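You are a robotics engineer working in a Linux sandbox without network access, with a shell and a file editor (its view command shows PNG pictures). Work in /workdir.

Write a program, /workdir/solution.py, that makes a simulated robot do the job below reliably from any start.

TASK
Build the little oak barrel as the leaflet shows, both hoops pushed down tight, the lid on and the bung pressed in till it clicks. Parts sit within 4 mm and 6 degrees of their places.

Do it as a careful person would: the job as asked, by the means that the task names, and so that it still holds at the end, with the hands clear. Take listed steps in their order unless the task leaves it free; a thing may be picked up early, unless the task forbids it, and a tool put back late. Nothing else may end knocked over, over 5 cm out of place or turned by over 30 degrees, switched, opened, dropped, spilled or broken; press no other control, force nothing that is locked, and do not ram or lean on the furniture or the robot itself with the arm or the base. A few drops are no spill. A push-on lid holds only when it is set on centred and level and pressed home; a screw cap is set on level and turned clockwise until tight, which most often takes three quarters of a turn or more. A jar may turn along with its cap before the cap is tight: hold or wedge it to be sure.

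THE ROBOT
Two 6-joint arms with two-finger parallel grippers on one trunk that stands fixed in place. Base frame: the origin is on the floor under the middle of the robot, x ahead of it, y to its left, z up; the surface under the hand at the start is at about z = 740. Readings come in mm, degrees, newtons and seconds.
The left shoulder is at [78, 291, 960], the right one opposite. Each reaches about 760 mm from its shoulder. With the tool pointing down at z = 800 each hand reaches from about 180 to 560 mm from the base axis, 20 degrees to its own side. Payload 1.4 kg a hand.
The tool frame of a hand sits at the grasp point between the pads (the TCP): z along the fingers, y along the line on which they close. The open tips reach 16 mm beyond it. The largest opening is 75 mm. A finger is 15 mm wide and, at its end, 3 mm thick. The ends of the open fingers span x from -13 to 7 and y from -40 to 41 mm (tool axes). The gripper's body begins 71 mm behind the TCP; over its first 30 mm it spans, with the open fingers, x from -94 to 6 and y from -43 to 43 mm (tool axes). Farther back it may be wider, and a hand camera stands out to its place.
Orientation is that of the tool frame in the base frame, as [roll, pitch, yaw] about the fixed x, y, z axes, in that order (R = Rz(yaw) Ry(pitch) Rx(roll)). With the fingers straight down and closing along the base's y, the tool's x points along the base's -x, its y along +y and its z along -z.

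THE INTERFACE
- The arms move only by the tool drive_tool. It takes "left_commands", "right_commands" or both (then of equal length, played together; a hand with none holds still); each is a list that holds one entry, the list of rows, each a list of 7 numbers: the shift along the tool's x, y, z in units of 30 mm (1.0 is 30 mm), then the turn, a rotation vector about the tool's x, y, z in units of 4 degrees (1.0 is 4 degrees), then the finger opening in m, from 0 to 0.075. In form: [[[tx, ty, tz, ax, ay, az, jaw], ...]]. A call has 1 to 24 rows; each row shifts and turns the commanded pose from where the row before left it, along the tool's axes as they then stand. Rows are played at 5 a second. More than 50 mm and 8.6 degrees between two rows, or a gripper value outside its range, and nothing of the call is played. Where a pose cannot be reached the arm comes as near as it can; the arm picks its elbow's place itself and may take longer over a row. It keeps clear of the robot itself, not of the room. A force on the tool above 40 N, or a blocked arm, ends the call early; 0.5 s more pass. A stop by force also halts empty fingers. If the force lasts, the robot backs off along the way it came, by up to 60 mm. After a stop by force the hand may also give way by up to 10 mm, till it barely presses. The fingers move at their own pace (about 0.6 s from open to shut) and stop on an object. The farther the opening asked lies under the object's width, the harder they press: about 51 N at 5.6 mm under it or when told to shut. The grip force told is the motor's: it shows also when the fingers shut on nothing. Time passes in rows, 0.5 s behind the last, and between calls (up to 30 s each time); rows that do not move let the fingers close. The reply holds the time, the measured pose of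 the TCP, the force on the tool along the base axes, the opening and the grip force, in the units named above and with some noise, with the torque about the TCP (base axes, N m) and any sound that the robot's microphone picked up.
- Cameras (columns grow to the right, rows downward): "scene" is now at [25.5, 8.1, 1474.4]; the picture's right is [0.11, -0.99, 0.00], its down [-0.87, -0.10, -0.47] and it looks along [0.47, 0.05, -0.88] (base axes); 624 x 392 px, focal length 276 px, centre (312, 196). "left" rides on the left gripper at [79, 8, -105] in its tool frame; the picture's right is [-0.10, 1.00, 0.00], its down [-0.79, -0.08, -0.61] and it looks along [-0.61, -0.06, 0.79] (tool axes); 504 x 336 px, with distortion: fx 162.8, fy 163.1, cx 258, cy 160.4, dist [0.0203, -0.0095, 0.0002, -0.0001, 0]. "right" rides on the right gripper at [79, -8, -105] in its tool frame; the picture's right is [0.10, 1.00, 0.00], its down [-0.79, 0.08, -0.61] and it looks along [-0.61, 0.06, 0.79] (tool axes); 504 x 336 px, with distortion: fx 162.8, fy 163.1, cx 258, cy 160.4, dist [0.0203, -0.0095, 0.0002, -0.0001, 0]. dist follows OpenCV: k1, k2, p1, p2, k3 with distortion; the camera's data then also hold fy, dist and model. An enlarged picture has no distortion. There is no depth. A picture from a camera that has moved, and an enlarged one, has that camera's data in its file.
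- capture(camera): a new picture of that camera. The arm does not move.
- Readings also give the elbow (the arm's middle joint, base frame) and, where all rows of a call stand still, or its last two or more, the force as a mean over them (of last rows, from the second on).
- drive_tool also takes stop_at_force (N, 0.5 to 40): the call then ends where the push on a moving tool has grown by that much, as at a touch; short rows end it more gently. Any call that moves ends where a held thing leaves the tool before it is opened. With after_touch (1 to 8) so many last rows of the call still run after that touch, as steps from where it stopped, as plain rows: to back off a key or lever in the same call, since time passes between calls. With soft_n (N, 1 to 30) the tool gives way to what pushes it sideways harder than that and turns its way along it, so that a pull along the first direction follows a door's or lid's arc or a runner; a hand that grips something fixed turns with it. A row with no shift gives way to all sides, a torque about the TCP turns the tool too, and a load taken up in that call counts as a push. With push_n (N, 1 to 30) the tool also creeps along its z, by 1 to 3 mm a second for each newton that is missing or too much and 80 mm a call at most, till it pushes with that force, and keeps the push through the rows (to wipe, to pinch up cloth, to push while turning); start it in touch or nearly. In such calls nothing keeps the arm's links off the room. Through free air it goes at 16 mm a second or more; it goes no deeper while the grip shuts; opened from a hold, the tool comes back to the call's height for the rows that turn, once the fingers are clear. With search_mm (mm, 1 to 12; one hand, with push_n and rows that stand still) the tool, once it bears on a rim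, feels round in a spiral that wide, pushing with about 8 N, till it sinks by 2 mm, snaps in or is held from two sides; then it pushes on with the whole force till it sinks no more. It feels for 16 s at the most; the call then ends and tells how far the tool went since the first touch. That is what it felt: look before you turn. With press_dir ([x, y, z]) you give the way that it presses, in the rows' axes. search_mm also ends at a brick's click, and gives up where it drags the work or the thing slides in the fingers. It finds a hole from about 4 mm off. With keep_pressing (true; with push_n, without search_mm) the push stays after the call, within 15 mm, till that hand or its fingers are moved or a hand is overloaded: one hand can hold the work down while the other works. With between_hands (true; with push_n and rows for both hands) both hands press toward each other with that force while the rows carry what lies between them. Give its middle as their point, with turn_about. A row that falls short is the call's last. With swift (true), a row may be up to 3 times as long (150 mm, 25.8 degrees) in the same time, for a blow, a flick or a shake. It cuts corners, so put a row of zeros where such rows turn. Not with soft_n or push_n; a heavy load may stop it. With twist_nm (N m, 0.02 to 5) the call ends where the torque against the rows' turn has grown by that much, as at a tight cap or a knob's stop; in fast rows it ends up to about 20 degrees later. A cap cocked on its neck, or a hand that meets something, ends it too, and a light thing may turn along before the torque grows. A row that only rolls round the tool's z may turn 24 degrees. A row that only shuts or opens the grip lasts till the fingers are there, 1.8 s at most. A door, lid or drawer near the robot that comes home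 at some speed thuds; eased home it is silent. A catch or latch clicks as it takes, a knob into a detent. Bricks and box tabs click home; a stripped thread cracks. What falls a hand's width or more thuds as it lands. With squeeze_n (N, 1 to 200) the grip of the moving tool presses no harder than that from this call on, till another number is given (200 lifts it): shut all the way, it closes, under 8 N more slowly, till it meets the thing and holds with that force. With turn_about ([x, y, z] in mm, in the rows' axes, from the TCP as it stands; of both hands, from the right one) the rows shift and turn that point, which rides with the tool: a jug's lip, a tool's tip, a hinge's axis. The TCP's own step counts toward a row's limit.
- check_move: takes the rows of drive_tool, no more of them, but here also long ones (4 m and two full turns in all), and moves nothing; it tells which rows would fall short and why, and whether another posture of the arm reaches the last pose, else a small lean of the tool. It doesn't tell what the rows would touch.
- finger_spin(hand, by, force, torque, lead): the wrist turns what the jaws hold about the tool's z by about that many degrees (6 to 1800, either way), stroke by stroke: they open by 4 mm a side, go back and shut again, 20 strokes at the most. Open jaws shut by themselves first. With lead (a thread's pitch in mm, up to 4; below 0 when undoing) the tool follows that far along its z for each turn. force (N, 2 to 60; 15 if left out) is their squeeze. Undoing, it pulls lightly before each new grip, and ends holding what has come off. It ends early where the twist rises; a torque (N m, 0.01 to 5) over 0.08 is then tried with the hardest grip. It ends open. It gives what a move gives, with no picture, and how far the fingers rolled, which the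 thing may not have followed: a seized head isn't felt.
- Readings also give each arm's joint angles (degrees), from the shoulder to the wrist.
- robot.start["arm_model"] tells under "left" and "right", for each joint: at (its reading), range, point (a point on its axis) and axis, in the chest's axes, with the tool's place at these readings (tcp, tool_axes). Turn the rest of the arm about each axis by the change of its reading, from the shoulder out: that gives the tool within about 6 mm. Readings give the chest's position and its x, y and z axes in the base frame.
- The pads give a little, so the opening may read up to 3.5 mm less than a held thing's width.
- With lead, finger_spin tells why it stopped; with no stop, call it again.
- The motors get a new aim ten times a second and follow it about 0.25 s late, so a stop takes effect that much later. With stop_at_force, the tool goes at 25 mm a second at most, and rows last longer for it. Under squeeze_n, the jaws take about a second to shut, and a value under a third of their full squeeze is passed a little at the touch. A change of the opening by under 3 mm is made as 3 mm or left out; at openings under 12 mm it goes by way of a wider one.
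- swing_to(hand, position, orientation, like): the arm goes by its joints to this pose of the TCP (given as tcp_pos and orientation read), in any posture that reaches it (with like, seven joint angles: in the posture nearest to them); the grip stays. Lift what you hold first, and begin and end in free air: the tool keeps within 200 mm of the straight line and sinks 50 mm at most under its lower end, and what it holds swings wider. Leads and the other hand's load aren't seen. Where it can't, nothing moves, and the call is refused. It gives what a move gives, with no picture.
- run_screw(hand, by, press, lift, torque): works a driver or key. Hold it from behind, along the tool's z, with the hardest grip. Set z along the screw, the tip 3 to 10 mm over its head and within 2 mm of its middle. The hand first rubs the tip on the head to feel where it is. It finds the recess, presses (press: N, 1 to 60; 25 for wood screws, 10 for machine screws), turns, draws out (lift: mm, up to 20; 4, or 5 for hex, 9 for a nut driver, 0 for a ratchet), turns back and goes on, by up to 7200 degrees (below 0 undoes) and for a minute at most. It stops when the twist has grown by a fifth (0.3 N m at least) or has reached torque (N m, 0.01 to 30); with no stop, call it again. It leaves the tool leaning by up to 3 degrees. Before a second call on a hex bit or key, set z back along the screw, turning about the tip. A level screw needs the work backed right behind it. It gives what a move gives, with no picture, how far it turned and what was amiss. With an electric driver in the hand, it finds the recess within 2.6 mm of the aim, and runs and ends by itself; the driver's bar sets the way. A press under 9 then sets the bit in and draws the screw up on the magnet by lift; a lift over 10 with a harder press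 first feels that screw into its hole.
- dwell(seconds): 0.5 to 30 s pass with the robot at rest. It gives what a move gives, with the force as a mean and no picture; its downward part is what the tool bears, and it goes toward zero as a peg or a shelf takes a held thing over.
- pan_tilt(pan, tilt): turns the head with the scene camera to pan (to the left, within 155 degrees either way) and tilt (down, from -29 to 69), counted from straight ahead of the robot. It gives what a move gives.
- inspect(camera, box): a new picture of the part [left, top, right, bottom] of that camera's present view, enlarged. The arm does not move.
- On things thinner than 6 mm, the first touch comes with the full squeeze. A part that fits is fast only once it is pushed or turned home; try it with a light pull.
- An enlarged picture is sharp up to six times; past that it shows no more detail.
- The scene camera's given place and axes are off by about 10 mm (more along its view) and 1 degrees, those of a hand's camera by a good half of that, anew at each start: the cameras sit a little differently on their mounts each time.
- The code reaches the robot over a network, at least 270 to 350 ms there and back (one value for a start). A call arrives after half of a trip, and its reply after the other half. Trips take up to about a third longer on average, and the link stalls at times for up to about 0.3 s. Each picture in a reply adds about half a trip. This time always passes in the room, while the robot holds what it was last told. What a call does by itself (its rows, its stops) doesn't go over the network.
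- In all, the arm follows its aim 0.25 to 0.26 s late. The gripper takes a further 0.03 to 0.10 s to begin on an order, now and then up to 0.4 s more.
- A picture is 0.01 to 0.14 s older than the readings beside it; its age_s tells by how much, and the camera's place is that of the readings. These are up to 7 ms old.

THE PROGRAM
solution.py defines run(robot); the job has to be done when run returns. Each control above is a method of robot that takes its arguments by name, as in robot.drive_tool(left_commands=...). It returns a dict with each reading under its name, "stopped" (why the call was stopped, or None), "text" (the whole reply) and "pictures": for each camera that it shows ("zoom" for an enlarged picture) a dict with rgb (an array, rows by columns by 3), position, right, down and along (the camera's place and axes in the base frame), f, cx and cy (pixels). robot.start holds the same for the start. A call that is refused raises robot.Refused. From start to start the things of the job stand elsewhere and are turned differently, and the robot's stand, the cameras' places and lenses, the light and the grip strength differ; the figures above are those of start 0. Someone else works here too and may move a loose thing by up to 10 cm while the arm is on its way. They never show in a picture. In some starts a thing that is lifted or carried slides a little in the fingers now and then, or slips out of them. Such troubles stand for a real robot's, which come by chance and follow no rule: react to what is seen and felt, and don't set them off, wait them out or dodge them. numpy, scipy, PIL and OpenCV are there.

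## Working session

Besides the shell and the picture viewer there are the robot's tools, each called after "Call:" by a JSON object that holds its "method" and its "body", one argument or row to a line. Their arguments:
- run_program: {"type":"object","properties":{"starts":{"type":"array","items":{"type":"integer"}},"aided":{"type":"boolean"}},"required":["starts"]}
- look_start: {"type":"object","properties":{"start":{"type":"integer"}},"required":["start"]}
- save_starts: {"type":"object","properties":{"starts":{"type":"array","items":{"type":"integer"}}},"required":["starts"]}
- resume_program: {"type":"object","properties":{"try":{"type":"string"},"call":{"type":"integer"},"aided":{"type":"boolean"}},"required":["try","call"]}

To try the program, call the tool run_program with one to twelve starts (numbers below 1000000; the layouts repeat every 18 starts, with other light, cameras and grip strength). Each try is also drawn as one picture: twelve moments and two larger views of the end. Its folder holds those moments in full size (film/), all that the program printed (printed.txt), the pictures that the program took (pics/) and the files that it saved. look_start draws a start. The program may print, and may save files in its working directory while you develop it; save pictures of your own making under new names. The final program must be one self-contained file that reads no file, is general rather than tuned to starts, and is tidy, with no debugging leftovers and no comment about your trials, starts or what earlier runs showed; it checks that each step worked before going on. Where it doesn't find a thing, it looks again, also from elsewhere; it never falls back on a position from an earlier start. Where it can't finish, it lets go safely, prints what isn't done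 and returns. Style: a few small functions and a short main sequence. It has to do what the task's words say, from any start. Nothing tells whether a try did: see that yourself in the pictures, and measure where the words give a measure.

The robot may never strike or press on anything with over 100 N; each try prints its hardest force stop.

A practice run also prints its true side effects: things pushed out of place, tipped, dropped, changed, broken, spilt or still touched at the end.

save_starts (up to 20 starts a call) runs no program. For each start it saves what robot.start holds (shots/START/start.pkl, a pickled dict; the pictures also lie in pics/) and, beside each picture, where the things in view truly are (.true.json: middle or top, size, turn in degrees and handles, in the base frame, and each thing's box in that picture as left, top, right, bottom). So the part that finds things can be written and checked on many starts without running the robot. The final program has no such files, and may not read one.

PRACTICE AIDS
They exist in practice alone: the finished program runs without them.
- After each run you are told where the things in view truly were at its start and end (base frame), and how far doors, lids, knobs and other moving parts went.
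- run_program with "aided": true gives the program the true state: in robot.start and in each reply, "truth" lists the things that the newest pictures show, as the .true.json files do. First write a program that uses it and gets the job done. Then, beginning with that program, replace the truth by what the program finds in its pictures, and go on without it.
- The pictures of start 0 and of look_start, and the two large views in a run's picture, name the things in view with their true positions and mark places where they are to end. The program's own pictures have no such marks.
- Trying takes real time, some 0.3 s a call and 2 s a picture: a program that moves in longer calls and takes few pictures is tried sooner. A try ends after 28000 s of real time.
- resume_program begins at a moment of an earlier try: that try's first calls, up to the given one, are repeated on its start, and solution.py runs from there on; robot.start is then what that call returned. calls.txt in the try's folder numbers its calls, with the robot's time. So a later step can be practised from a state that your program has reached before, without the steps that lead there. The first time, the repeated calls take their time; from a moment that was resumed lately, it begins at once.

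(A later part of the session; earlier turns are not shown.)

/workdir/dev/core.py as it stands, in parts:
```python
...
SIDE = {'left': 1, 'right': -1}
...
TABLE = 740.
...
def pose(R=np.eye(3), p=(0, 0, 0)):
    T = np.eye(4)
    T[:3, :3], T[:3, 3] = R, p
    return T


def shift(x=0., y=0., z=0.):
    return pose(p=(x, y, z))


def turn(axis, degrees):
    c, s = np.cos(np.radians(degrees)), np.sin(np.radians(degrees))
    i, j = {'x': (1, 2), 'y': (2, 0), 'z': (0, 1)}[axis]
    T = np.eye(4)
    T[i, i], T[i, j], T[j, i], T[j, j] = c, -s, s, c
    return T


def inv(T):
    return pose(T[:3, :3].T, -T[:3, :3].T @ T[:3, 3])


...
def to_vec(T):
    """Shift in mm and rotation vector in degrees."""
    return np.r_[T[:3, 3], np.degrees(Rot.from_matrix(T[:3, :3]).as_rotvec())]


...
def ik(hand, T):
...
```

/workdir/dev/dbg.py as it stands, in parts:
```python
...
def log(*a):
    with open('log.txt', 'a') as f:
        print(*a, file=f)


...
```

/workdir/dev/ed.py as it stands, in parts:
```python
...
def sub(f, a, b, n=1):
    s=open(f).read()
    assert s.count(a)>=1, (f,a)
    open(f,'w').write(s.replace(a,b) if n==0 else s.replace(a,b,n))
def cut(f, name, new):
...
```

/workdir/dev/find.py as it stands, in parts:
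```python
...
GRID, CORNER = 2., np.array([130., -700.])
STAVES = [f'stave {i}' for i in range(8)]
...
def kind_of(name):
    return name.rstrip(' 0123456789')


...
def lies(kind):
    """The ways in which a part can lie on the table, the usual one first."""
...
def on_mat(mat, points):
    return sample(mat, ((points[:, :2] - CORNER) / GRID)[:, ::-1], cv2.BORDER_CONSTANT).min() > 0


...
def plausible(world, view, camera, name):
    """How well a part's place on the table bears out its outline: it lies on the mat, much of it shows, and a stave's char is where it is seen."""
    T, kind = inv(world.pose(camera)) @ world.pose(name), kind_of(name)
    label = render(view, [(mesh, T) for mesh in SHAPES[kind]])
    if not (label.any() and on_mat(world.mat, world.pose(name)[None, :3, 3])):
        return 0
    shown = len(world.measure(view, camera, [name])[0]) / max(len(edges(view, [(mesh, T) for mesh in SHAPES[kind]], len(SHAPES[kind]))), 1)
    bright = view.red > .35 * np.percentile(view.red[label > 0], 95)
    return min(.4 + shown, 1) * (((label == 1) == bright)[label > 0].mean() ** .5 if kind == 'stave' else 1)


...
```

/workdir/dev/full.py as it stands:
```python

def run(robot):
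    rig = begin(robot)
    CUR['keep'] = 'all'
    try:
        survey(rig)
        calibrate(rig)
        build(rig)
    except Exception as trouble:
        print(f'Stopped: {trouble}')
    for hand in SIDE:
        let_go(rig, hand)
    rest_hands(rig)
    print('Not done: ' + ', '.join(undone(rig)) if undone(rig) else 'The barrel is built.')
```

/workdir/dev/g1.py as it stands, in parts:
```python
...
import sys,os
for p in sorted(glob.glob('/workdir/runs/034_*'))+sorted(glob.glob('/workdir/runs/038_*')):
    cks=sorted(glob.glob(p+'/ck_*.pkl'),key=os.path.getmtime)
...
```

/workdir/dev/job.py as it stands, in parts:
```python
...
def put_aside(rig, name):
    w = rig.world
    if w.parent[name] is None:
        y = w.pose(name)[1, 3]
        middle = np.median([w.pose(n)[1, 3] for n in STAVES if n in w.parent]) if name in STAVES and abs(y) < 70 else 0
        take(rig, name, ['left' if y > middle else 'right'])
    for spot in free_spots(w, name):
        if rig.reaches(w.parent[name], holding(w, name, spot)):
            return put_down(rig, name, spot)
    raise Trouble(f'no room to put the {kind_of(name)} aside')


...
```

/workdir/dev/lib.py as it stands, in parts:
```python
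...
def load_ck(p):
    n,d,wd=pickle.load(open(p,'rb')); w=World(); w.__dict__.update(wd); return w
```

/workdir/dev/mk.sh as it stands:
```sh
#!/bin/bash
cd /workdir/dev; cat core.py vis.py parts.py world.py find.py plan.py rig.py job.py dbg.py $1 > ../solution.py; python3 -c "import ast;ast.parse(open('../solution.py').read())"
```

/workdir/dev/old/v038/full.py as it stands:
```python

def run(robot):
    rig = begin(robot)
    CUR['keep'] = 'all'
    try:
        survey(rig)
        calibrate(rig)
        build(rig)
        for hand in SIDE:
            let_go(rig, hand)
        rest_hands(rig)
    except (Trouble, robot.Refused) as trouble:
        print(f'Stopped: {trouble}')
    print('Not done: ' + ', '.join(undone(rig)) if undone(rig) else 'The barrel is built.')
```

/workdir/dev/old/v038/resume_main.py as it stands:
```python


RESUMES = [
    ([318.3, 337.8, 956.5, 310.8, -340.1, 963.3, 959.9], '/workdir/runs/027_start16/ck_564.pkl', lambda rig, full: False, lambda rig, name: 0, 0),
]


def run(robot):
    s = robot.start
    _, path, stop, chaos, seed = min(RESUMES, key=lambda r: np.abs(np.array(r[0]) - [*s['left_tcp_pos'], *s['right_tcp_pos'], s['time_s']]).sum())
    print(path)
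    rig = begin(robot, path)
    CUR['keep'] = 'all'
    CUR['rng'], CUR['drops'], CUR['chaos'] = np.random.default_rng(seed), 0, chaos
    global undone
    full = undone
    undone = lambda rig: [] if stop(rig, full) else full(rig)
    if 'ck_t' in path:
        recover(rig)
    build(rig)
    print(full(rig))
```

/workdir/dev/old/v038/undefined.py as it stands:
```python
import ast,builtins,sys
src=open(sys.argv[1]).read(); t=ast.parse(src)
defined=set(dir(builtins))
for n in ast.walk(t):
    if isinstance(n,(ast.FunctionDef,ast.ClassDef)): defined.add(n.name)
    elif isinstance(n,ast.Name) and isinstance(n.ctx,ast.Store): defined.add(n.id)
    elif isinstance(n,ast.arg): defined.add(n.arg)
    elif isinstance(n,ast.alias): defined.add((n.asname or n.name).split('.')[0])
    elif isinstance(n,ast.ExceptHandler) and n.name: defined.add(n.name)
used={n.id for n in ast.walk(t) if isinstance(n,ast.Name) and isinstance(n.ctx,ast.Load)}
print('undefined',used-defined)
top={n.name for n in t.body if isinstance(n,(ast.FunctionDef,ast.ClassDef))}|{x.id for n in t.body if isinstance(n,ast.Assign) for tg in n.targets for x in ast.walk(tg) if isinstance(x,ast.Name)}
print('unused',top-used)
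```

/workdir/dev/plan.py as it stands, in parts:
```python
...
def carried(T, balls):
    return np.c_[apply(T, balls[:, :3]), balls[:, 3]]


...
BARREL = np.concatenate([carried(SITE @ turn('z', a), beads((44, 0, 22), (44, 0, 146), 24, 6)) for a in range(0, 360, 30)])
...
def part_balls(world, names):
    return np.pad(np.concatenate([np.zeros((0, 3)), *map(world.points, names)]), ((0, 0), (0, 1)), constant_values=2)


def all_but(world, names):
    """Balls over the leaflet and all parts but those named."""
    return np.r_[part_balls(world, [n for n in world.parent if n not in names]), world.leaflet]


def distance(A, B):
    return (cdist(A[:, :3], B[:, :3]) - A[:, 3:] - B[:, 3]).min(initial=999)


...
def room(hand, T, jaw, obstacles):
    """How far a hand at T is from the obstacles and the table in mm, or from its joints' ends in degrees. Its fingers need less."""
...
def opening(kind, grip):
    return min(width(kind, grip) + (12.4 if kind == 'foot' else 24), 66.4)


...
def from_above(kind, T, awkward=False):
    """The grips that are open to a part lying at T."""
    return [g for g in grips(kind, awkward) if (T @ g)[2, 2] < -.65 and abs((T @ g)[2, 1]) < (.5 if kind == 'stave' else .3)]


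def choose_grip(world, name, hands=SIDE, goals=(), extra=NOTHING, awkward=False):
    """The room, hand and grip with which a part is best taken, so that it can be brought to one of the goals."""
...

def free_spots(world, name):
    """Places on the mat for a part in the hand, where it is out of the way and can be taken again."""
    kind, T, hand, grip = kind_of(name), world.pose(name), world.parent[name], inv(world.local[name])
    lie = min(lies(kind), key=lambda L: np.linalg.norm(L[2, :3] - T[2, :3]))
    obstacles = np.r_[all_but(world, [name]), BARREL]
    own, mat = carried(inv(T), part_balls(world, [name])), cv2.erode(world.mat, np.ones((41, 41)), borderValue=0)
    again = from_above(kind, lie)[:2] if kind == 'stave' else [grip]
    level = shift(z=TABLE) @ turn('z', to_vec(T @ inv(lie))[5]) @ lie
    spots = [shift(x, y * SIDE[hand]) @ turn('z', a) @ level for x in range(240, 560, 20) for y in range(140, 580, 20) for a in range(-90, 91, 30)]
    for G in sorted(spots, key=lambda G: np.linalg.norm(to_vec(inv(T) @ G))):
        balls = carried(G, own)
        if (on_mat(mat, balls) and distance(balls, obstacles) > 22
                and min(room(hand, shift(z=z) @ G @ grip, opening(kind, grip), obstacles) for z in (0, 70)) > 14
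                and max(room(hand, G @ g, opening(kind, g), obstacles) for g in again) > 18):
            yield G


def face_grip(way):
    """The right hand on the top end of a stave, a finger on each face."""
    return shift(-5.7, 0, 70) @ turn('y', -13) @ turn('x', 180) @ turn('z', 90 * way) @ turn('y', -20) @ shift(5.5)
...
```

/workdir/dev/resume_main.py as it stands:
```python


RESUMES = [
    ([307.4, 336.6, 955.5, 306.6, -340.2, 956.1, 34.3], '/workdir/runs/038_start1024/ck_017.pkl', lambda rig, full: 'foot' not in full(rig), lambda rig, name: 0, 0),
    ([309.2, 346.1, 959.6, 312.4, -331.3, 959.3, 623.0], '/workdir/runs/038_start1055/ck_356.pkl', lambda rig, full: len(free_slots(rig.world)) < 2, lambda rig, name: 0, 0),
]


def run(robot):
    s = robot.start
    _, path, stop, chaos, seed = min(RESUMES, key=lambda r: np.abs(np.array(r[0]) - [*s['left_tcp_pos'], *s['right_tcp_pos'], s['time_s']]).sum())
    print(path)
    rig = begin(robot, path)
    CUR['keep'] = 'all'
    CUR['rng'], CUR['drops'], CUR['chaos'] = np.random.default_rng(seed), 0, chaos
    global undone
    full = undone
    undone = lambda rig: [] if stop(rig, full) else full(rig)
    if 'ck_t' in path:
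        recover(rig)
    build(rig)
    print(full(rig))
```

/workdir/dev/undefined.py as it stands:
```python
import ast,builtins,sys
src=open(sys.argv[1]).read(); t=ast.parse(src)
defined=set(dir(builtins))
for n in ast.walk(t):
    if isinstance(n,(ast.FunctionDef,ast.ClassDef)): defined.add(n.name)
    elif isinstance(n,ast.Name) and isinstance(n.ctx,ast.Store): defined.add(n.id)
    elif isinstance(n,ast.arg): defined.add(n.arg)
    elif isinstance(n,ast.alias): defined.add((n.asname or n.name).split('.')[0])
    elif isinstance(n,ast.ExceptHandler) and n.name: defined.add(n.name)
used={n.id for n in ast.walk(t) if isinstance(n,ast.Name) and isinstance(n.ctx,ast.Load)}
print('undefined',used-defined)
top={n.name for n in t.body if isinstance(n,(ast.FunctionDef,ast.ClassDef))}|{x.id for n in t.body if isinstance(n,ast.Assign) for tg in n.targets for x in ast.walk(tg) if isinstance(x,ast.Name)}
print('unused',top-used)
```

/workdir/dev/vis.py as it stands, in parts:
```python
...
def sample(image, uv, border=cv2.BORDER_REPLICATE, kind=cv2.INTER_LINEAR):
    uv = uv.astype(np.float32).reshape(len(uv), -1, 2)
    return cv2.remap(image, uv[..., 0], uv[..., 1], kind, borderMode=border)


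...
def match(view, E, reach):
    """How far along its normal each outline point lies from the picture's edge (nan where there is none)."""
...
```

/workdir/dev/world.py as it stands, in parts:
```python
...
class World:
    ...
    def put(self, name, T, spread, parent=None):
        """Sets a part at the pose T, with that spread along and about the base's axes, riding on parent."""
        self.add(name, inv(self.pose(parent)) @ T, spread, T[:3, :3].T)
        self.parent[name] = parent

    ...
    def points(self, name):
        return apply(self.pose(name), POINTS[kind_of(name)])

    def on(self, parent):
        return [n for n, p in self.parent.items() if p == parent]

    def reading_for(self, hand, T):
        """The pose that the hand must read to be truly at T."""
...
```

View /tmp/m.png

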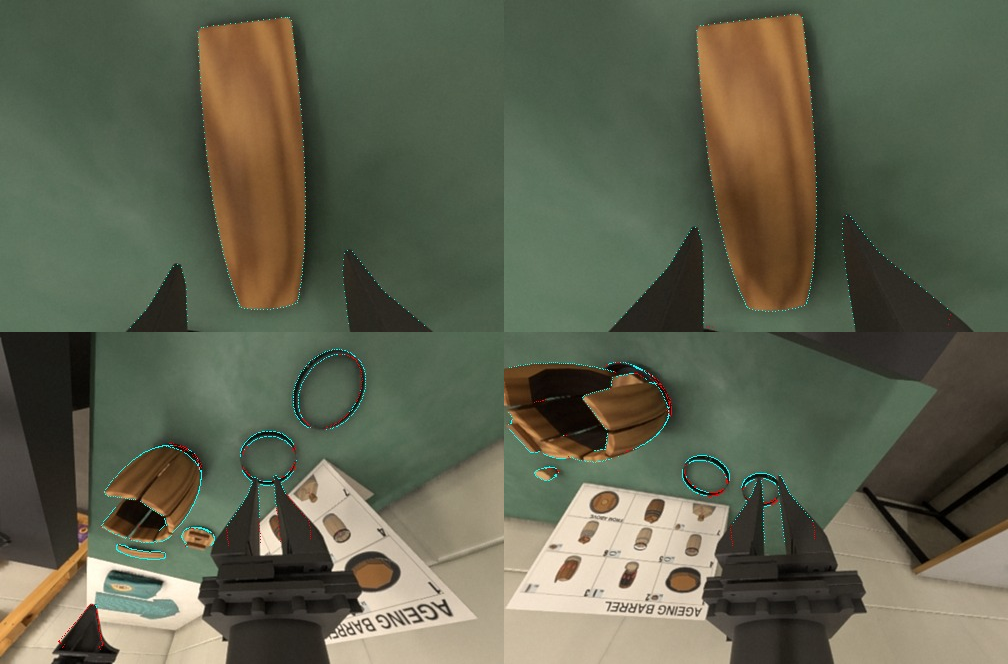

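View /tmp/a.png

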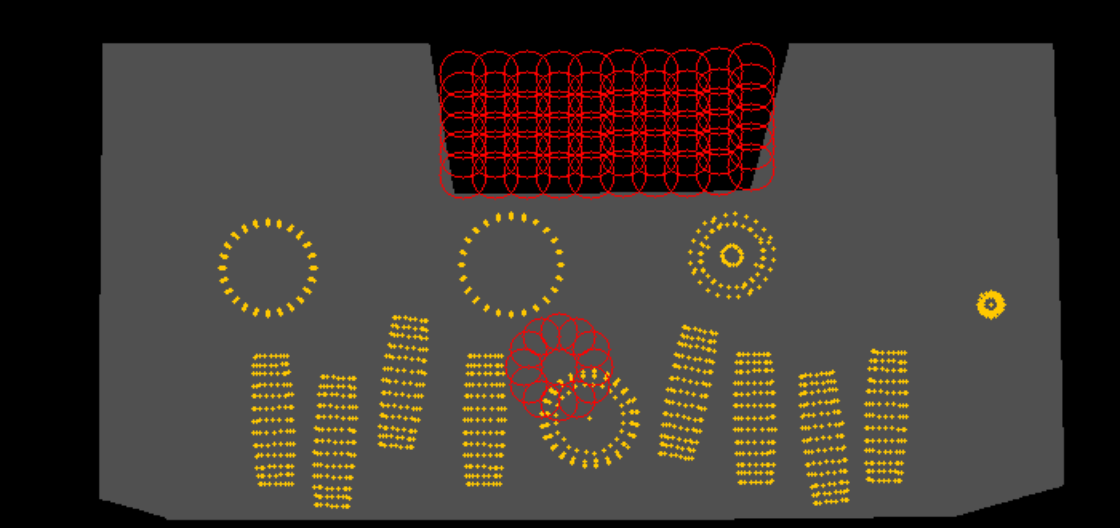

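```bash
cd /workdir/dev; cat > s2.py <<'E'
from lib import *
import collections
world=load_ck('/workdir/runs/044_start33/ck_t026.pkl'); name='large hoop'
kind, T, hand, grip = kind_of(name), world.pose(name), world.parent[name], inv(world.local[name])
lie = min(lies(kind), key=lambda L: np.linalg.norm(L[2, :3] - T[2, :3]))
obstacles = np.r_[all_but(world, [name]), BARREL]
own, mat = carried(inv(T), part_balls(world, [name])), cv2.erode(world.mat, np.ones((41, 41)), borderValue=0)
level = shift(z=TABLE) @ turn('z', to_vec(T @ inv(lie))[5]) @ lie
for x in range(240,660,20):
    row=''
    for y in range(560,-100,-20):
        G0=shift(x,y)@level; b=carried(G0,own)
        if not on_mat(mat,b): row+='   m'; continue
        if distance(b,obstacles)<=22: row+='   .' if distance(b,obstacles)<10 else '   :'; continue
        row+='%4.0f'%max(min(room(hand, shift(z=z) @ shift(x,y)@turn('z',a)@level @ grip, opening(kind, grip), obstacles) for z in (0, 70)) for a in range(-180,180,30))
    print(x,row)
E
python3 s2.py; python3 - <<'E'
import glob,re
for d in sorted(glob.glob('/workdir/runs/*_start*')):
    try: L=open(d+'/log.txt').read().split('\n')
    except: continue
    last='';pos=None;wait=False
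    for l in L:
        l=re.sub(r'\s+',' ',l).strip()
        if l.startswith('> ') and 'survey' not in l: last=l
        if 'left the tool' in l and l.startswith('!!') and 'CHAOS' not in l: wait=1; info=last[:24]+' '+l[l.index('row'):][:7]
        m=re.match(r'\[\d+\] \w+ (\[[^\]]*\]).*gap 0\.',l)
        if wait==1 and m: pos=m.group(1); wait=2
        if wait==2 and l.startswith('< find'): print(d[14:],info,pos,'->',l[7:90]); wait=0
E
```

```text
240    m   m   m   m   m   m   m   m   m   m   m   m   m   m   m   m   m   m   m   m   m   m   m   m   m   m   m   m   m   m   m   m   m
260    m   m   m   m   m   :   .   .   .   .   .   .   .   .   .   .   .   .   .   .   .   .   .   .   .   .   .   .   .   .   .   .   .
280    m   m   m   m   m   :   .   .   .   .   .   .   .   .   .   .   .   .   .   .   .   .   .   .   .   .   .   .   .   .   .   .   .
300    m   m   m   m   m   :   .   .   .   .   .   .   .   .   .   .   .   .   .   .   .   .   .   .   .   .   .   .   .   .   .   .   .
320    m   m   m   m   m   :   .   .   .   .   .   .   .   .   .   .   .   .   .   .   .   .   .   .   .   .   .   .   .   .   .   .   .
340    m   m   m   m   m   :   .   .   .   .   .   .   .   .   .   .   .   .   .   .   .   .   .   .   .   .   .   .   .   .   .   .   .
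360    m   m   m   m   m   .   .   .   .   .   .   .   .   .   .   .   .   .   .   .   .   .   .   .   .   .   .   .   .   .   .   .   .
380    m   m   m   m   m   .   .   .   .   .   .   .   .   .   .   .   .   .   .   .   .   .   .   .   .   .   .   .   .   .   .   .   .
400    m   m   m   m   m   .   .   .   .   .   .   .   .   .   .   .   .   .   .   .   .   .   .   .   .   .   .   .   .   .   .   .   .
420    m   m   m   m   m   .   .   .   .   .   .   .   .   .   .   .   .   .   .   .   .   .   .   .   .   .   .   .   .   .   .   .   .
440    m   m   m   m   m   .   .   .   .   .   .   .   .   .   .   .   .   .   .   .   .   .   .   :   .   .   .   .   .   .   .   .   .
460    m   m   m   m   m   .   .   .   .   .   .   .   .   .   .   .   .   .   m   m   m   m   m   m   m   m   m   m   m   m   m   m   m
480    m   m   m   m   m   .   .   .   .   .   .   .   .   .   .   .   .   m   m   m   m   m   m   m   m   m   m   m   m   m   m   m   m
500    m   m   m   m   m   .   .   .   .   .   .   .   .   .   .   .   .   m   m   m   m   m   m   m   m   m   m   m   m   m   m   m   m
520    m   m   m   m   m   .   .   .   .   .   .   .   .   .   .   .   :   m   m   m   m   m   m   m   m   m   m   m   m   m   m   m   m
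540    m   m   m   m   m   .   .   .   .   .   .   .   .   .   .   .   m   m   m   m   m   m   m   m   m   m   m   m   m   m   m   m   m
560    m   m   m   m   m   :   .   .   .   .   .   .   .   .   .   :   m   m   m   m   m   m   m   m   m   m   m   m   m   m   m   m   m
580    m   m   m   m   m   8   :   .   .   .   .   .   .   :  28  27   m   m   m   m   m   m   m   m   m   m   m   m   m   m   m   m   m
600    m   m   m   m   m-198-198-198   :   :   :   :  13  13  12  11   m   m   m   m   m   m   m   m   m   m   m   m   m   m   m   m   m
620    m   m   m   m   m-198-198-198-198-198-198-198-198-198-198-198   m   m   m   m   m   m   m   m   m   m   m   m   m   m   m   m   m
640    m   m   m   m   m   m   m   m   m   m   m   m   m   m   m   m   m   m   m   m   m   m   m   m   m   m   m   m   m   m   m   m   m
025_start0 > hand_over stave 5 -1 row 12  [ 337.8 -177.2 920.6] -> scene stave 5 0.88 None [ 399.9 -218.3 751. ] x [-0. 0. -1.] z [0.8 0.6 0. ]
025_start16 > take bung 21.9 right [ row 6 ( [ 299.8 -390.4 843.9] -> scene bung 0.90 None [ 311.5 -468.7 754. ] x [-0. 0. -1.] z [-0.6 0.8 0.1]
025_start4 > hand_over stave 6 -1 row 8 ( [ 328.3 -221.8 887.9] -> scene stave 6 0.97 None [ 336.8 -245.1 751.2] x [0. 0. 1.] z [-1. 0.1 0. ]
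025_start4 > take large hoop 21.9 l row 6 ( [580.8 182. 831.3] -> scene large hoop 0.93 None [544.4 143.2 739.9] x [ 1. 0. -0.] z [0. 0. 1.]
034_start19 > hand_over stave 2 row 3 ( [291.6 249.7 846.9] -> scene stave 2 0.99 None [283.8 246. 751.3] x [-0. -0. 1.] z [-1. 0.1 0. ]
034_start24 > put_down foot [330. 0. row 5 ( [352.9 52.6 821.3] -> scene foot 0.59 None [377.9 1.2 740. ] x [ 0.9 0.4 -0. ] z [ 0. -0. 1.]
034_start24 > take large hoop 22.0 l row 6 ( [520.4 157.5 830.5] -> scene large hoop 0.93 None [486.1 154.7 739.9] x [ 1. 0. -0.] z [0. 0. 1.]
034_start26 > hand_over stave 1 row 9 ( [ 372.5 -223.6 904.1] -> scene stave 1 0.98 None [ 410.9 -261.4 751.2] x [0. 0. 1.] z [-1. -0.3 0. ]
034_start27 > take stave 2 21.0 left row 5 ( [274.5 299. 826. ] -> scene stave 2 0.98 None [272.4 292.2 751.2] x [ 0. -0. 1.] z [-1. -0.2 -0. ]
034_start28 > hand_over stave 6 row 15  [326.4 148.2 954.3] -> scene stave 6 0.96 None [274.4 163.9 751. ] x [ 0. 0. -1.] z [ 0.4 -0.9 -0. ]
038_start1019 > take stave 7 21.2 righ row 6 ( [ 500.9 -137.4 828.9] -> scene stave 7 0.55 NOT FOUND
038_start1051 > take stave 0 21.2 righ row 6 ( [303.5 -53.7 828.4] -> scene stave 0 0.98 None [298.4 -69. 751.2] x [0. 0. 1.] z [-1. 0.2 0. ]
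038_start1051 > take stave 3 21.2 righ row 4 ( [ 289.2 -137.5 811. ] -> scene stave 3 0.98 None [ 290.6 -140.1 751.2] x [0. 0. 1.] z [-1. 0.1 0. ]
038_start1051 > take stave 6 19.6 righ row 6 ( [ 262.7 -343.5 831. ] -> scene stave 6 0.79 None [ 276. -208.3 751.2] x [0. 0. 1.] z [-1. 0.1 -0. ]
044_start32 > hand_over stave 5 row 10  [ 318.2 -184.3 899.1] -> scene stave 5 0.91 None [ 278.5 -250.4 751. ] x [-0. 0. -1.] z [ 0.9 0.4 -0. ]
044_start35 > take stave 1 row 5 ( [ 381.3 -119.6 822.2] -> scene stave 1 0.98 None [ 383.1 -115.9 751.2] x [0. 0. 1.] z [-1. 0. 0.]
044_start35 > take stave 5 row 4 ( [ 402.8 -278.3 811.4] -> scene stave 5 0.97 None [ 405.5 -270.7 751.2] x [0. 0. 1.] z [-1. -0.1 0. ]
044_start35 > hand_over stave 6 row 11  [357.1 187.2 925. ] -> scene stave 6 0.93 None [367.2 261.7 751. ] x [-0. -0. -1.] z [ 0.8 -0.6 -0. ]
044_start36 > take large hoop row 9 ( [344.2 345.8 958. ] -> scene large hoop 0.82 None [367.7 449. 739.9] x [ 1. 0. -0.] z [0. 0. 1.]
044_start37 > take stave 0 row 6 ( [397.2 440.6 828.4] -> scene stave 0 0.55 NOT FOUND
044_start38 > take stave 2 row 6 ( [ 370. -281.6 828.1] -> scene stave 2 0.75 None [ 366.4 -198.4 751. ] x [-0. -0. -1.] z [ 1. 0.1 -0. ]
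044_start38 > take stave 7 row 5 ( [ 346.6 -455.3 821.7] -> scene stave 7 0.98 None [ 348.7 -446.9 751.1] x [ 0. -0. 1.] z [-1. 0. 0.]
```

```bash
cd /workdir/dev; grep -B4 "!!.*left the tool" ../runs/044_start38/log.txt ../runs/038_start1019/log.txt | cut -c1-150; cat > slip.py <<'E'
import numpy as np
JAW, OPT = 0.0, {}
def run(robot):
    s = robot.start
    h = min(('left', 'right'), key=lambda h: s[h + '_tcp_pos'][2])
    k = h + '_commands'
    r = robot.drive_tool(**{k: [[[0, 0, 0, 0, 0, 0, JAW]] * 3]}, **OPT)
    print(h, r[h + '_tcp_pos'], r[h + '_finger_gap'], r[h + '_grasp_force'])
    r = robot.drive_tool(**{k: [[[0, 0, -14 / 30, 0, 0, 0, JAW]] * 5 + [[0, 0, 0, 0, 0, 0, JAW]]]})
    print(r['stopped'], r[h + '_finger_gap'], r[h + '_grasp_force'])
    if not r['stopped']:
        r = robot.drive_tool(**{k: [[[0, 0, -4 / 30, 0, 0, 0, JAW]] * 20]})
        print(r['stopped'], r[h + '_finger_gap'], r[h + '_grasp_force'])
    robot.dwell(seconds=2)
E
cp slip.py ../solution.py
```

```text
../runs/044_start38/log.txt-  [159] right camera: s2 100, s3 100, right 100
../runs/044_start38/log.txt-  [161] right camera: s2 99, s3 100, right 96
../runs/044_start38/log.txt-    [162] right [ 371.3 -279.8  760.3] short [ 0.  -0.5  0. ] F [-0.3, 0.2, 0.3] gap 66.2
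../runs/044_start38/log.txt-    [163] right [ 371.2 -280.7  760.4] short  F [-0.6, 1.5, 2.2] gap 47.4
../runs/044_start38/log.txt:   !! [164] stopped in row 6 (right hand): the held thing left the tool
--
../runs/044_start38/log.txt-  [317] right camera: s7 99, bung 94, right 100
../runs/044_start38/log.txt-  [319] right camera: s7 99, bung 95, right 97
../runs/044_start38/log.txt-    [320] right [ 346.  -455.3  759.3] short [ 0.4  0.6 -1.1] F [-2.8, 1.0, 1.5] gap 66.2
../runs/044_start38/log.txt-    [321] right [ 346.3 -455.5  759.2] short  F [-0.8, -0.4, 1.7] gap 47.4
../runs/044_start38/log.txt:   !! [322] stopped in row 5 (right hand): the held thing left the tool
--
../runs/038_start1019/log.txt-  [101] right camera: s5 85, s7 100, bung 88, right 95
../runs/038_start1019/log.txt-  [103] right camera: s5 73, s7 99, right 99
../runs/038_start1019/log.txt-    [104] right [ 499.7 -138.   761.4] short [-0.2  0.5  1. ] F [-2.7, -0.2, 0.3] gap 66.2
../runs/038_start1019/log.txt-    [105] right [ 500.9 -137.3  760.9] short  F [0.1, 0.4, 1.3] gap 47.5
../runs/038_start1019/log.txt:   !! [106] stopped in row 6 (right hand): the held thing left the tool
```

Call:
{"method": "resume_program", "body": {
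  "try": "044_start37",
  "call": 264
}}

```text
start 37: the program ran to its end; ended at 462 s after 3 calls; force stops 0; side effects: none; picture: runs/045_start37/film.png
truly, at the start (base frame, mm): barrel foot middle [377.0, -24.0, 752.0], turned -180.0 degrees; oak stave middle [284.0, -167.0, 751.0], turned -154.0 degrees; oak stave middle [243.0, -242.0, 751.0], turned -152.0 degrees; oak stave middle [249.0, -320.0, 751.0], turned -173.0 degrees; oak stave middle [319.0, -450.0, 751.0], turned 169.0 degrees; oak stave middle [291.0, 106.0, 751.0], turned -151.0 degrees; oak stave middle [267.0, 181.0, 751.0], turned -145.0 degrees; oak stave middle [278.0, 265.0, 751.0], turned 119.0 degrees; oak stave middle [282.0, 379.0, 751.0], turned 160.0 degrees; large hoop middle [476.0, 134.0, 748.0], turned 177.0 degrees; small hoop middle [485.0, 294.0, 748.0], turned 168.0 degrees; barrel lid middle [458.0, -229.0, 755.0], turned -79.0 degrees; cork bung middle [567.0, -275.0, 755.0], turned 42.0 degrees; barrel leaflet middle [681.0, 3.0, 873.0], turned -88.0 degrees
truly, at the end (base frame, mm): barrel foot middle [317.0, 1.0, 752.0], turned 158.0 degrees; oak stave middle [369.0, -20.0, 824.0], turned -22.0 degrees; oak stave middle [339.0, -50.0, 824.0], turned -67.0 degrees; oak stave middle [296.0, -50.0, 824.0], turned -112.0 degrees; oak stave middle [319.0, -450.0, 751.0], turned 169.0 degrees; oak stave middle [410.0, 511.0, 751.0], turned -91.0 degrees; oak stave middle [369.0, 23.0, 824.0], turned 23.0 degrees; oak stave middle [338.0, 53.0, 824.0], turned 68.0 degrees; oak stave middle [295.0, 52.0, 824.0], turned 113.0 degrees; large hoop middle [476.0, 134.0, 748.0], turned 177.0 degrees; small hoop middle [485.0, 294.0, 748.0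], turned 168.0 degrees; barrel lid middle [458.0, -229.0, 755.0], turned -79.0 degrees; cork bung middle [567.0, -275.0, 755.0], turned 42.0 degrees
left [378.2, 439.6, 757.7] 47.6 52.7
stopped in row 6 (left hand): the held thing left the tool; the commanded pose is now the measured one 10.1 0.1
```

```bash
cd /workdir/dev; sed 's/^JAW, OPT = .*/JAW, OPT = 0.043, {}/' slip.py > ../solution.py
```

```text
(no output)
```

Call:
{"method": "resume_program", "body": {
  "try": "044_start37",
  "call": 264
}}

```text
start 37: the program ran to its end; ended at 467 s after 4 calls; force stops 0; side effects: ab stave4 is still touched; picture: runs/046_start37/film.png
truly, at the start (base frame, mm): barrel foot middle [377.0, -24.0, 752.0], turned -180.0 degrees; oak stave middle [284.0, -167.0, 751.0], turned -154.0 degrees; oak stave middle [243.0, -242.0, 751.0], turned -152.0 degrees; oak stave middle [249.0, -320.0, 751.0], turned -173.0 degrees; oak stave middle [319.0, -450.0, 751.0], turned 169.0 degrees; oak stave middle [291.0, 106.0, 751.0], turned -151.0 degrees; oak stave middle [267.0, 181.0, 751.0], turned -145.0 degrees; oak stave middle [278.0, 265.0, 751.0], turned 119.0 degrees; oak stave middle [282.0, 379.0, 751.0], turned 160.0 degrees; large hoop middle [476.0, 134.0, 748.0], turned 177.0 degrees; small hoop middle [485.0, 294.0, 748.0], turned 168.0 degrees; barrel lid middle [458.0, -229.0, 755.0], turned -79.0 degrees; cork bung middle [567.0, -275.0, 755.0], turned 42.0 degrees; barrel leaflet middle [681.0, 3.0, 873.0], turned -88.0 degrees
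truly, at the end (base frame, mm): barrel foot middle [317.0, 1.0, 752.0], turned 158.0 degrees; oak stave middle [369.0, -20.0, 824.0], turned -22.0 degrees; oak stave middle [339.0, -50.0, 824.0], turned -67.0 degrees; oak stave middle [296.0, -50.0, 824.0], turned -112.0 degrees; oak stave middle [319.0, -450.0, 751.0], turned 169.0 degrees; oak stave middle [386.0, 444.0, 899.0], turned -132.0 degrees; oak stave middle [369.0, 23.0, 824.0], turned 23.0 degrees; oak stave middle [338.0, 53.0, 824.0], turned 68.0 degrees; oak stave middle [295.0, 52.0, 824.0], turned 113.0 degrees; large hoop middle [476.0, 134.0, 748.0], turned 177.0 degrees; small hoop middle [485.0, 294.0, 748.0], turned 168.0 degrees; barrel lid middle [458.0, -229.0, 755.0], turned -79.0 degrees; cork bung middle [567.0, -275.0, 755.0], turned 42.0 degrees
left [378.3, 439.6, 757.8] 47.6 30.9
None 47.6 30.9
None 47.6 31.3
```

```bash
cd /workdir/dev; rm slip.py; python3 - <<'E'
from ed import *
cut('plan.py', 'free_spots', '''
def free_spots(world, name):
    """Places for a part in the hand where it is out of the way and can be taken again; first those nearby and well inside the mat's edge."""
    kind, T, hand, grip = kind_of(name), world.pose(name), world.parent[name], inv(world.local[name])
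    lie = min(lies(kind), key=lambda L: np.linalg.norm(L[2, :3] - T[2, :3]))
    obstacles = np.r_[all_but(world, [name]), BARREL]
    own, edge = carried(inv(T), part_balls(world, [name])), GRID * cv2.distanceTransform(world.mat, cv2.DIST_L2, 3)
    again = from_above(kind, lie)[:2] if kind == 'stave' else [grip]
    level = shift(z=TABLE) @ turn('z', to_vec(T @ inv(lie))[5]) @ lie
    spots = [shift(x, y * SIDE[hand]) @ turn('z', a) @ level for x in range(240, 620, 20) for y in range(140, 580, 20) for a in range(-90, 91, 30)]
    spots.sort(key=lambda G: np.linalg.norm(to_vec(inv(T) @ G)) + 4 * max(0, 170 - on_map(edge, G[None, :3, 3])))
    for gap in (22, 10):
        for G in spots:
            balls = carried(G, own)
            if (on_map(edge, balls) > 18 + gap and distance(balls, obstacles) > gap
                    and min(room(hand, shift(z=z) @ G @ grip, opening(kind, grip), obstacles) for z in (0, 70)) > 14
                    and max(room(hand, G @ g, opening(kind, g), obstacles) for g in again) > 18):
                yield G
''')
cut('find.py', 'on_mat', '''
def on_map(layer, points):
    """The least that a map of the table holds under some points."""
    return sample(layer, ((points[:, :2] - CORNER) / GRID)[:, ::-1], cv2.BORDER_CONSTANT).min()
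''')
sub('find.py', "on_mat(world.mat, world.pose(name)[None, :3, 3])", "on_map(world.mat, world.pose(name)[None, :3, 3])")
E
grep -n "on_mat" core.py vis.py parts.py world.py find.py plan.py rig.py job.py; cat > s3.py <<'E'
from lib import *
import sys,os,copy
from multiprocessing import Pool
exec(open('rig.py').read()); exec(open('job.py').read())
def sim(a):
    p,seed=a
    w=load_ck(p+'/ck_017.pkl'); w.tried=[]
    rng=np.random.default_rng(seed)
    for n in w.on(None): w.local[n]=shift(*rng.normal(0,4*(seed>0),2))@w.local[n]
    edge=GRID*cv2.distanceTransform(w.mat,cv2.DIST_L2,3)
    out=[]
    names=[n for n in w.on(None) if n!='foot' and min(distance(part_balls(w,[n]),BARREL),choose_grip(w,n,extra=BARREL)[0])<(12 if seed==0 else 18)]
    for n in names:
        y=w.pose(n)[1,3]
        middle = np.median([w.pose(k)[1, 3] for k in STAVES if k in w.parent]) if n in STAVES and abs(y) < 70 else 0
        c=choose_grip(w,n,['left' if y>middle else 'right'])
        free,h,g=c if c[0]>6 else choose_grip(w,n,awkward=True)
        T=shift(z=70)@w.pose(n); w.q[h]=ik(h,w.reading_for(h,T@g)); w.put(n,T,[1]*6,h)
        t=time.time(); G=next(free_spots(w,n),None)
        if G is None: out.append(f'{n} NONE'); w.put(n,shift(z=-70)@T,[1]*6); continue
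        out.append(f'{n.replace("stave ","s")}->{G[0,3]:.0f},{G[1,3]:.0f} e{on_map(edge,G[None,:3,3]):.0f}'+(f' {time.time()-t:.0f}s' if time.time()-t>2 else '')); w.put(n,G,[1]*6)
    return f'{p[18:]} {seed}: '+'; '.join(out)
runs=sorted(glob.glob('/workdir/runs/034_*')+glob.glob('/workdir/runs/044_*'))
runs=[r for r in runs if '044' in r or int(r.split('start')[1])%18 in range(6,12)]
with Pool(8) as P:
    for l in P.map(sim,[(r,s) for r in runs for s in (0,1)]): print(l)
E
python3 s3.py
```

```text
start24 0: s0->320,460 e94 13s
start24 1: s0->320,460 e94 7s
start25 0: s3->460,-200 e183 3s; bung->420,180 e180
start25 1: s3->420,-220 e229 2s; bung->420,200 e180
start26 0: s0->500,340 e225 7s
start26 1: s0->500,340 e225 4s
start27 0: s0->500,-300 e201 4s; s1->420,520 e120 13s
start27 1: s0->500,-300 e201 3s; s1->420,520 e120 8s
start28 0: lid->500,-240 e183 3s; s0->480,-360 e111 6s; s1->480,-140 e134 8s
start28 1: lid->480,-240 e191 3s; s0->520,-340 e130 5s; s1->480,-140 e134 8s
start29 0: lid->560,-300 e168 6s; s7->460,-380 e187 5s
start29 1: lid->560,-280 e168 6s; s0->340,480 e159 4s; s5->300,200 e132 3s; s7->480,-360 e206 5s
start30 0: s4->440,-220 e194 3s
start30 1: s0->440,-220 e194 2s; s4->480,-340 e180 4s; s7->300,-260 e138 3s
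start31 0: s6->560,-320 e170 7s
start31 1: s0->300,-140 e120 4s; s3->360,200 e180; s4->340,280 e162; s6->560,-320 e170 5s
start32 0: s0->320,440 e141 6s
start32 1: s0->300,460 e122 7s
start33 0: large hoop->580,280 e138 5s; s0->440,160 e116 5s
start33 1: large hoop->580,280 e138 4s; s0->440,160 e116 5s; s7->320,280 e174
start34 0: s4->500,-340 e179 3s
start34 1: s0->340,-160 e160; s1->360,300 e180; s3->360,-360 e178; s4->520,-360 e178 4s; s5->360,400 e181; s6->300,-240 e122 3s
start35 0: s1->380,-420 e141 6s
start35 1: s1->380,-420 e141 5s; s6->460,340 e214; s7->400,240 e157
start36 0: s1->540,-280 e170 3s; s2->340,-360 e124 5s
start36 1: small hoop->380,140 e157 6s; s1->540,-280 e170; s2->360,-360 e138
start37 0: s0->500,400 e159 5s
start37 1: s0->500,420 e139 5s; s7->420,-360 e237
start38 0: s6->460,260 e219 2s
start38 1: s4->480,260 e200 2s; s6->340,140 e164
start39 0: s0->460,-200 e209
start39 1: s0->480,-200 e196
start40 0: s3->380,400 e118 5s
start40 1: s3->380,400 e118 2s
start41 0: s3->400,420 e111 4s
start41 1: s2->320,420 e111; s3->360,140 e168
```

```bash
cd /workdir/dev; ./res.py "044_start33;017;'foot' not in full(rig)"
```

```text
undefined set()
unused {'calibrate', 'run'}
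built
```

Call:
{"method": "resume_program", "body": {
  "try": "044_start33",
  "call": 17
}}

```text
start 33: the program ran to its end; ended at 143 s after 63 calls; force stops 0; side effects: none; picture: runs/047_start33/film.png
truly, at the start (base frame, mm): barrel foot middle [273.0, -37.0, 752.0], turned -7.0 degrees; oak stave middle [304.0, -159.0, 751.0], turned -163.0 degrees; oak stave middle [273.0, -242.0, 751.0], turned -151.0 degrees; oak stave middle [248.0, -328.0, 751.0], turned -167.0 degrees; oak stave middle [275.0, -406.0, 751.0], turned 152.0 degrees; oak stave middle [270.0, 93.0, 751.0], turned -154.0 degrees; oak stave middle [317.0, 193.0, 751.0], turned -154.0 degrees; oak stave middle [244.0, 277.0, 751.0], turned 118.0 degrees; oak stave middle [271.0, 354.0, 751.0], turned 166.0 degrees; large hoop middle [462.0, 59.0, 748.0], turned 163.0 degrees; small hoop middle [459.0, 360.0, 748.0], turned -85.0 degrees; barrel lid middle [474.0, -214.0, 755.0], turned -110.0 degrees; cork bung middle [414.0, -536.0, 755.0], turned 64.0 degrees; barrel leaflet middle [666.0, -55.0, 873.0], turned -90.0 degrees
truly, at the end (base frame, mm): barrel foot middle [336.0, -2.0, 752.0], turned -23.0 degrees; oak stave middle [304.0, -159.0, 751.0], turned -163.0 degrees; oak stave middle [273.0, -242.0, 751.0], turned -151.0 degrees; oak stave middle [248.0, -328.0, 751.0], turned -167.0 degrees; oak stave middle [275.0, -406.0, 751.0], turned 152.0 degrees; oak stave middle [446.0, 158.0, 751.0], turned 151.0 degrees; oak stave middle [317.0, 193.0, 751.0], turned -154.0 degrees; oak stave middle [244.0, 277.0, 751.0], turned 118.0 degrees; oak stave middle [271.0, 354.0, 751.0], turned 166.0 degrees; large hoop middle [586.0, 277.0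, 748.0], turned -167.0 degrees; small hoop middle [459.0, 360.0, 748.0], turned -85.0 degrees; barrel lid middle [474.0, -214.0, 755.0], turned -110.0 degrees; cork bung middle [414.0, -536.0, 755.0], turned 64.0 degrees
/workdir/runs/044_start33/ck_017.pkl
['staves', 'large hoop', 'small hoop', 'lid', 'bung']
```

```bash
cd /workdir/dev; ./mk.sh full.py && python3 undefined.py ../solution.py
```

```text
undefined set()
unused {'run'}
```

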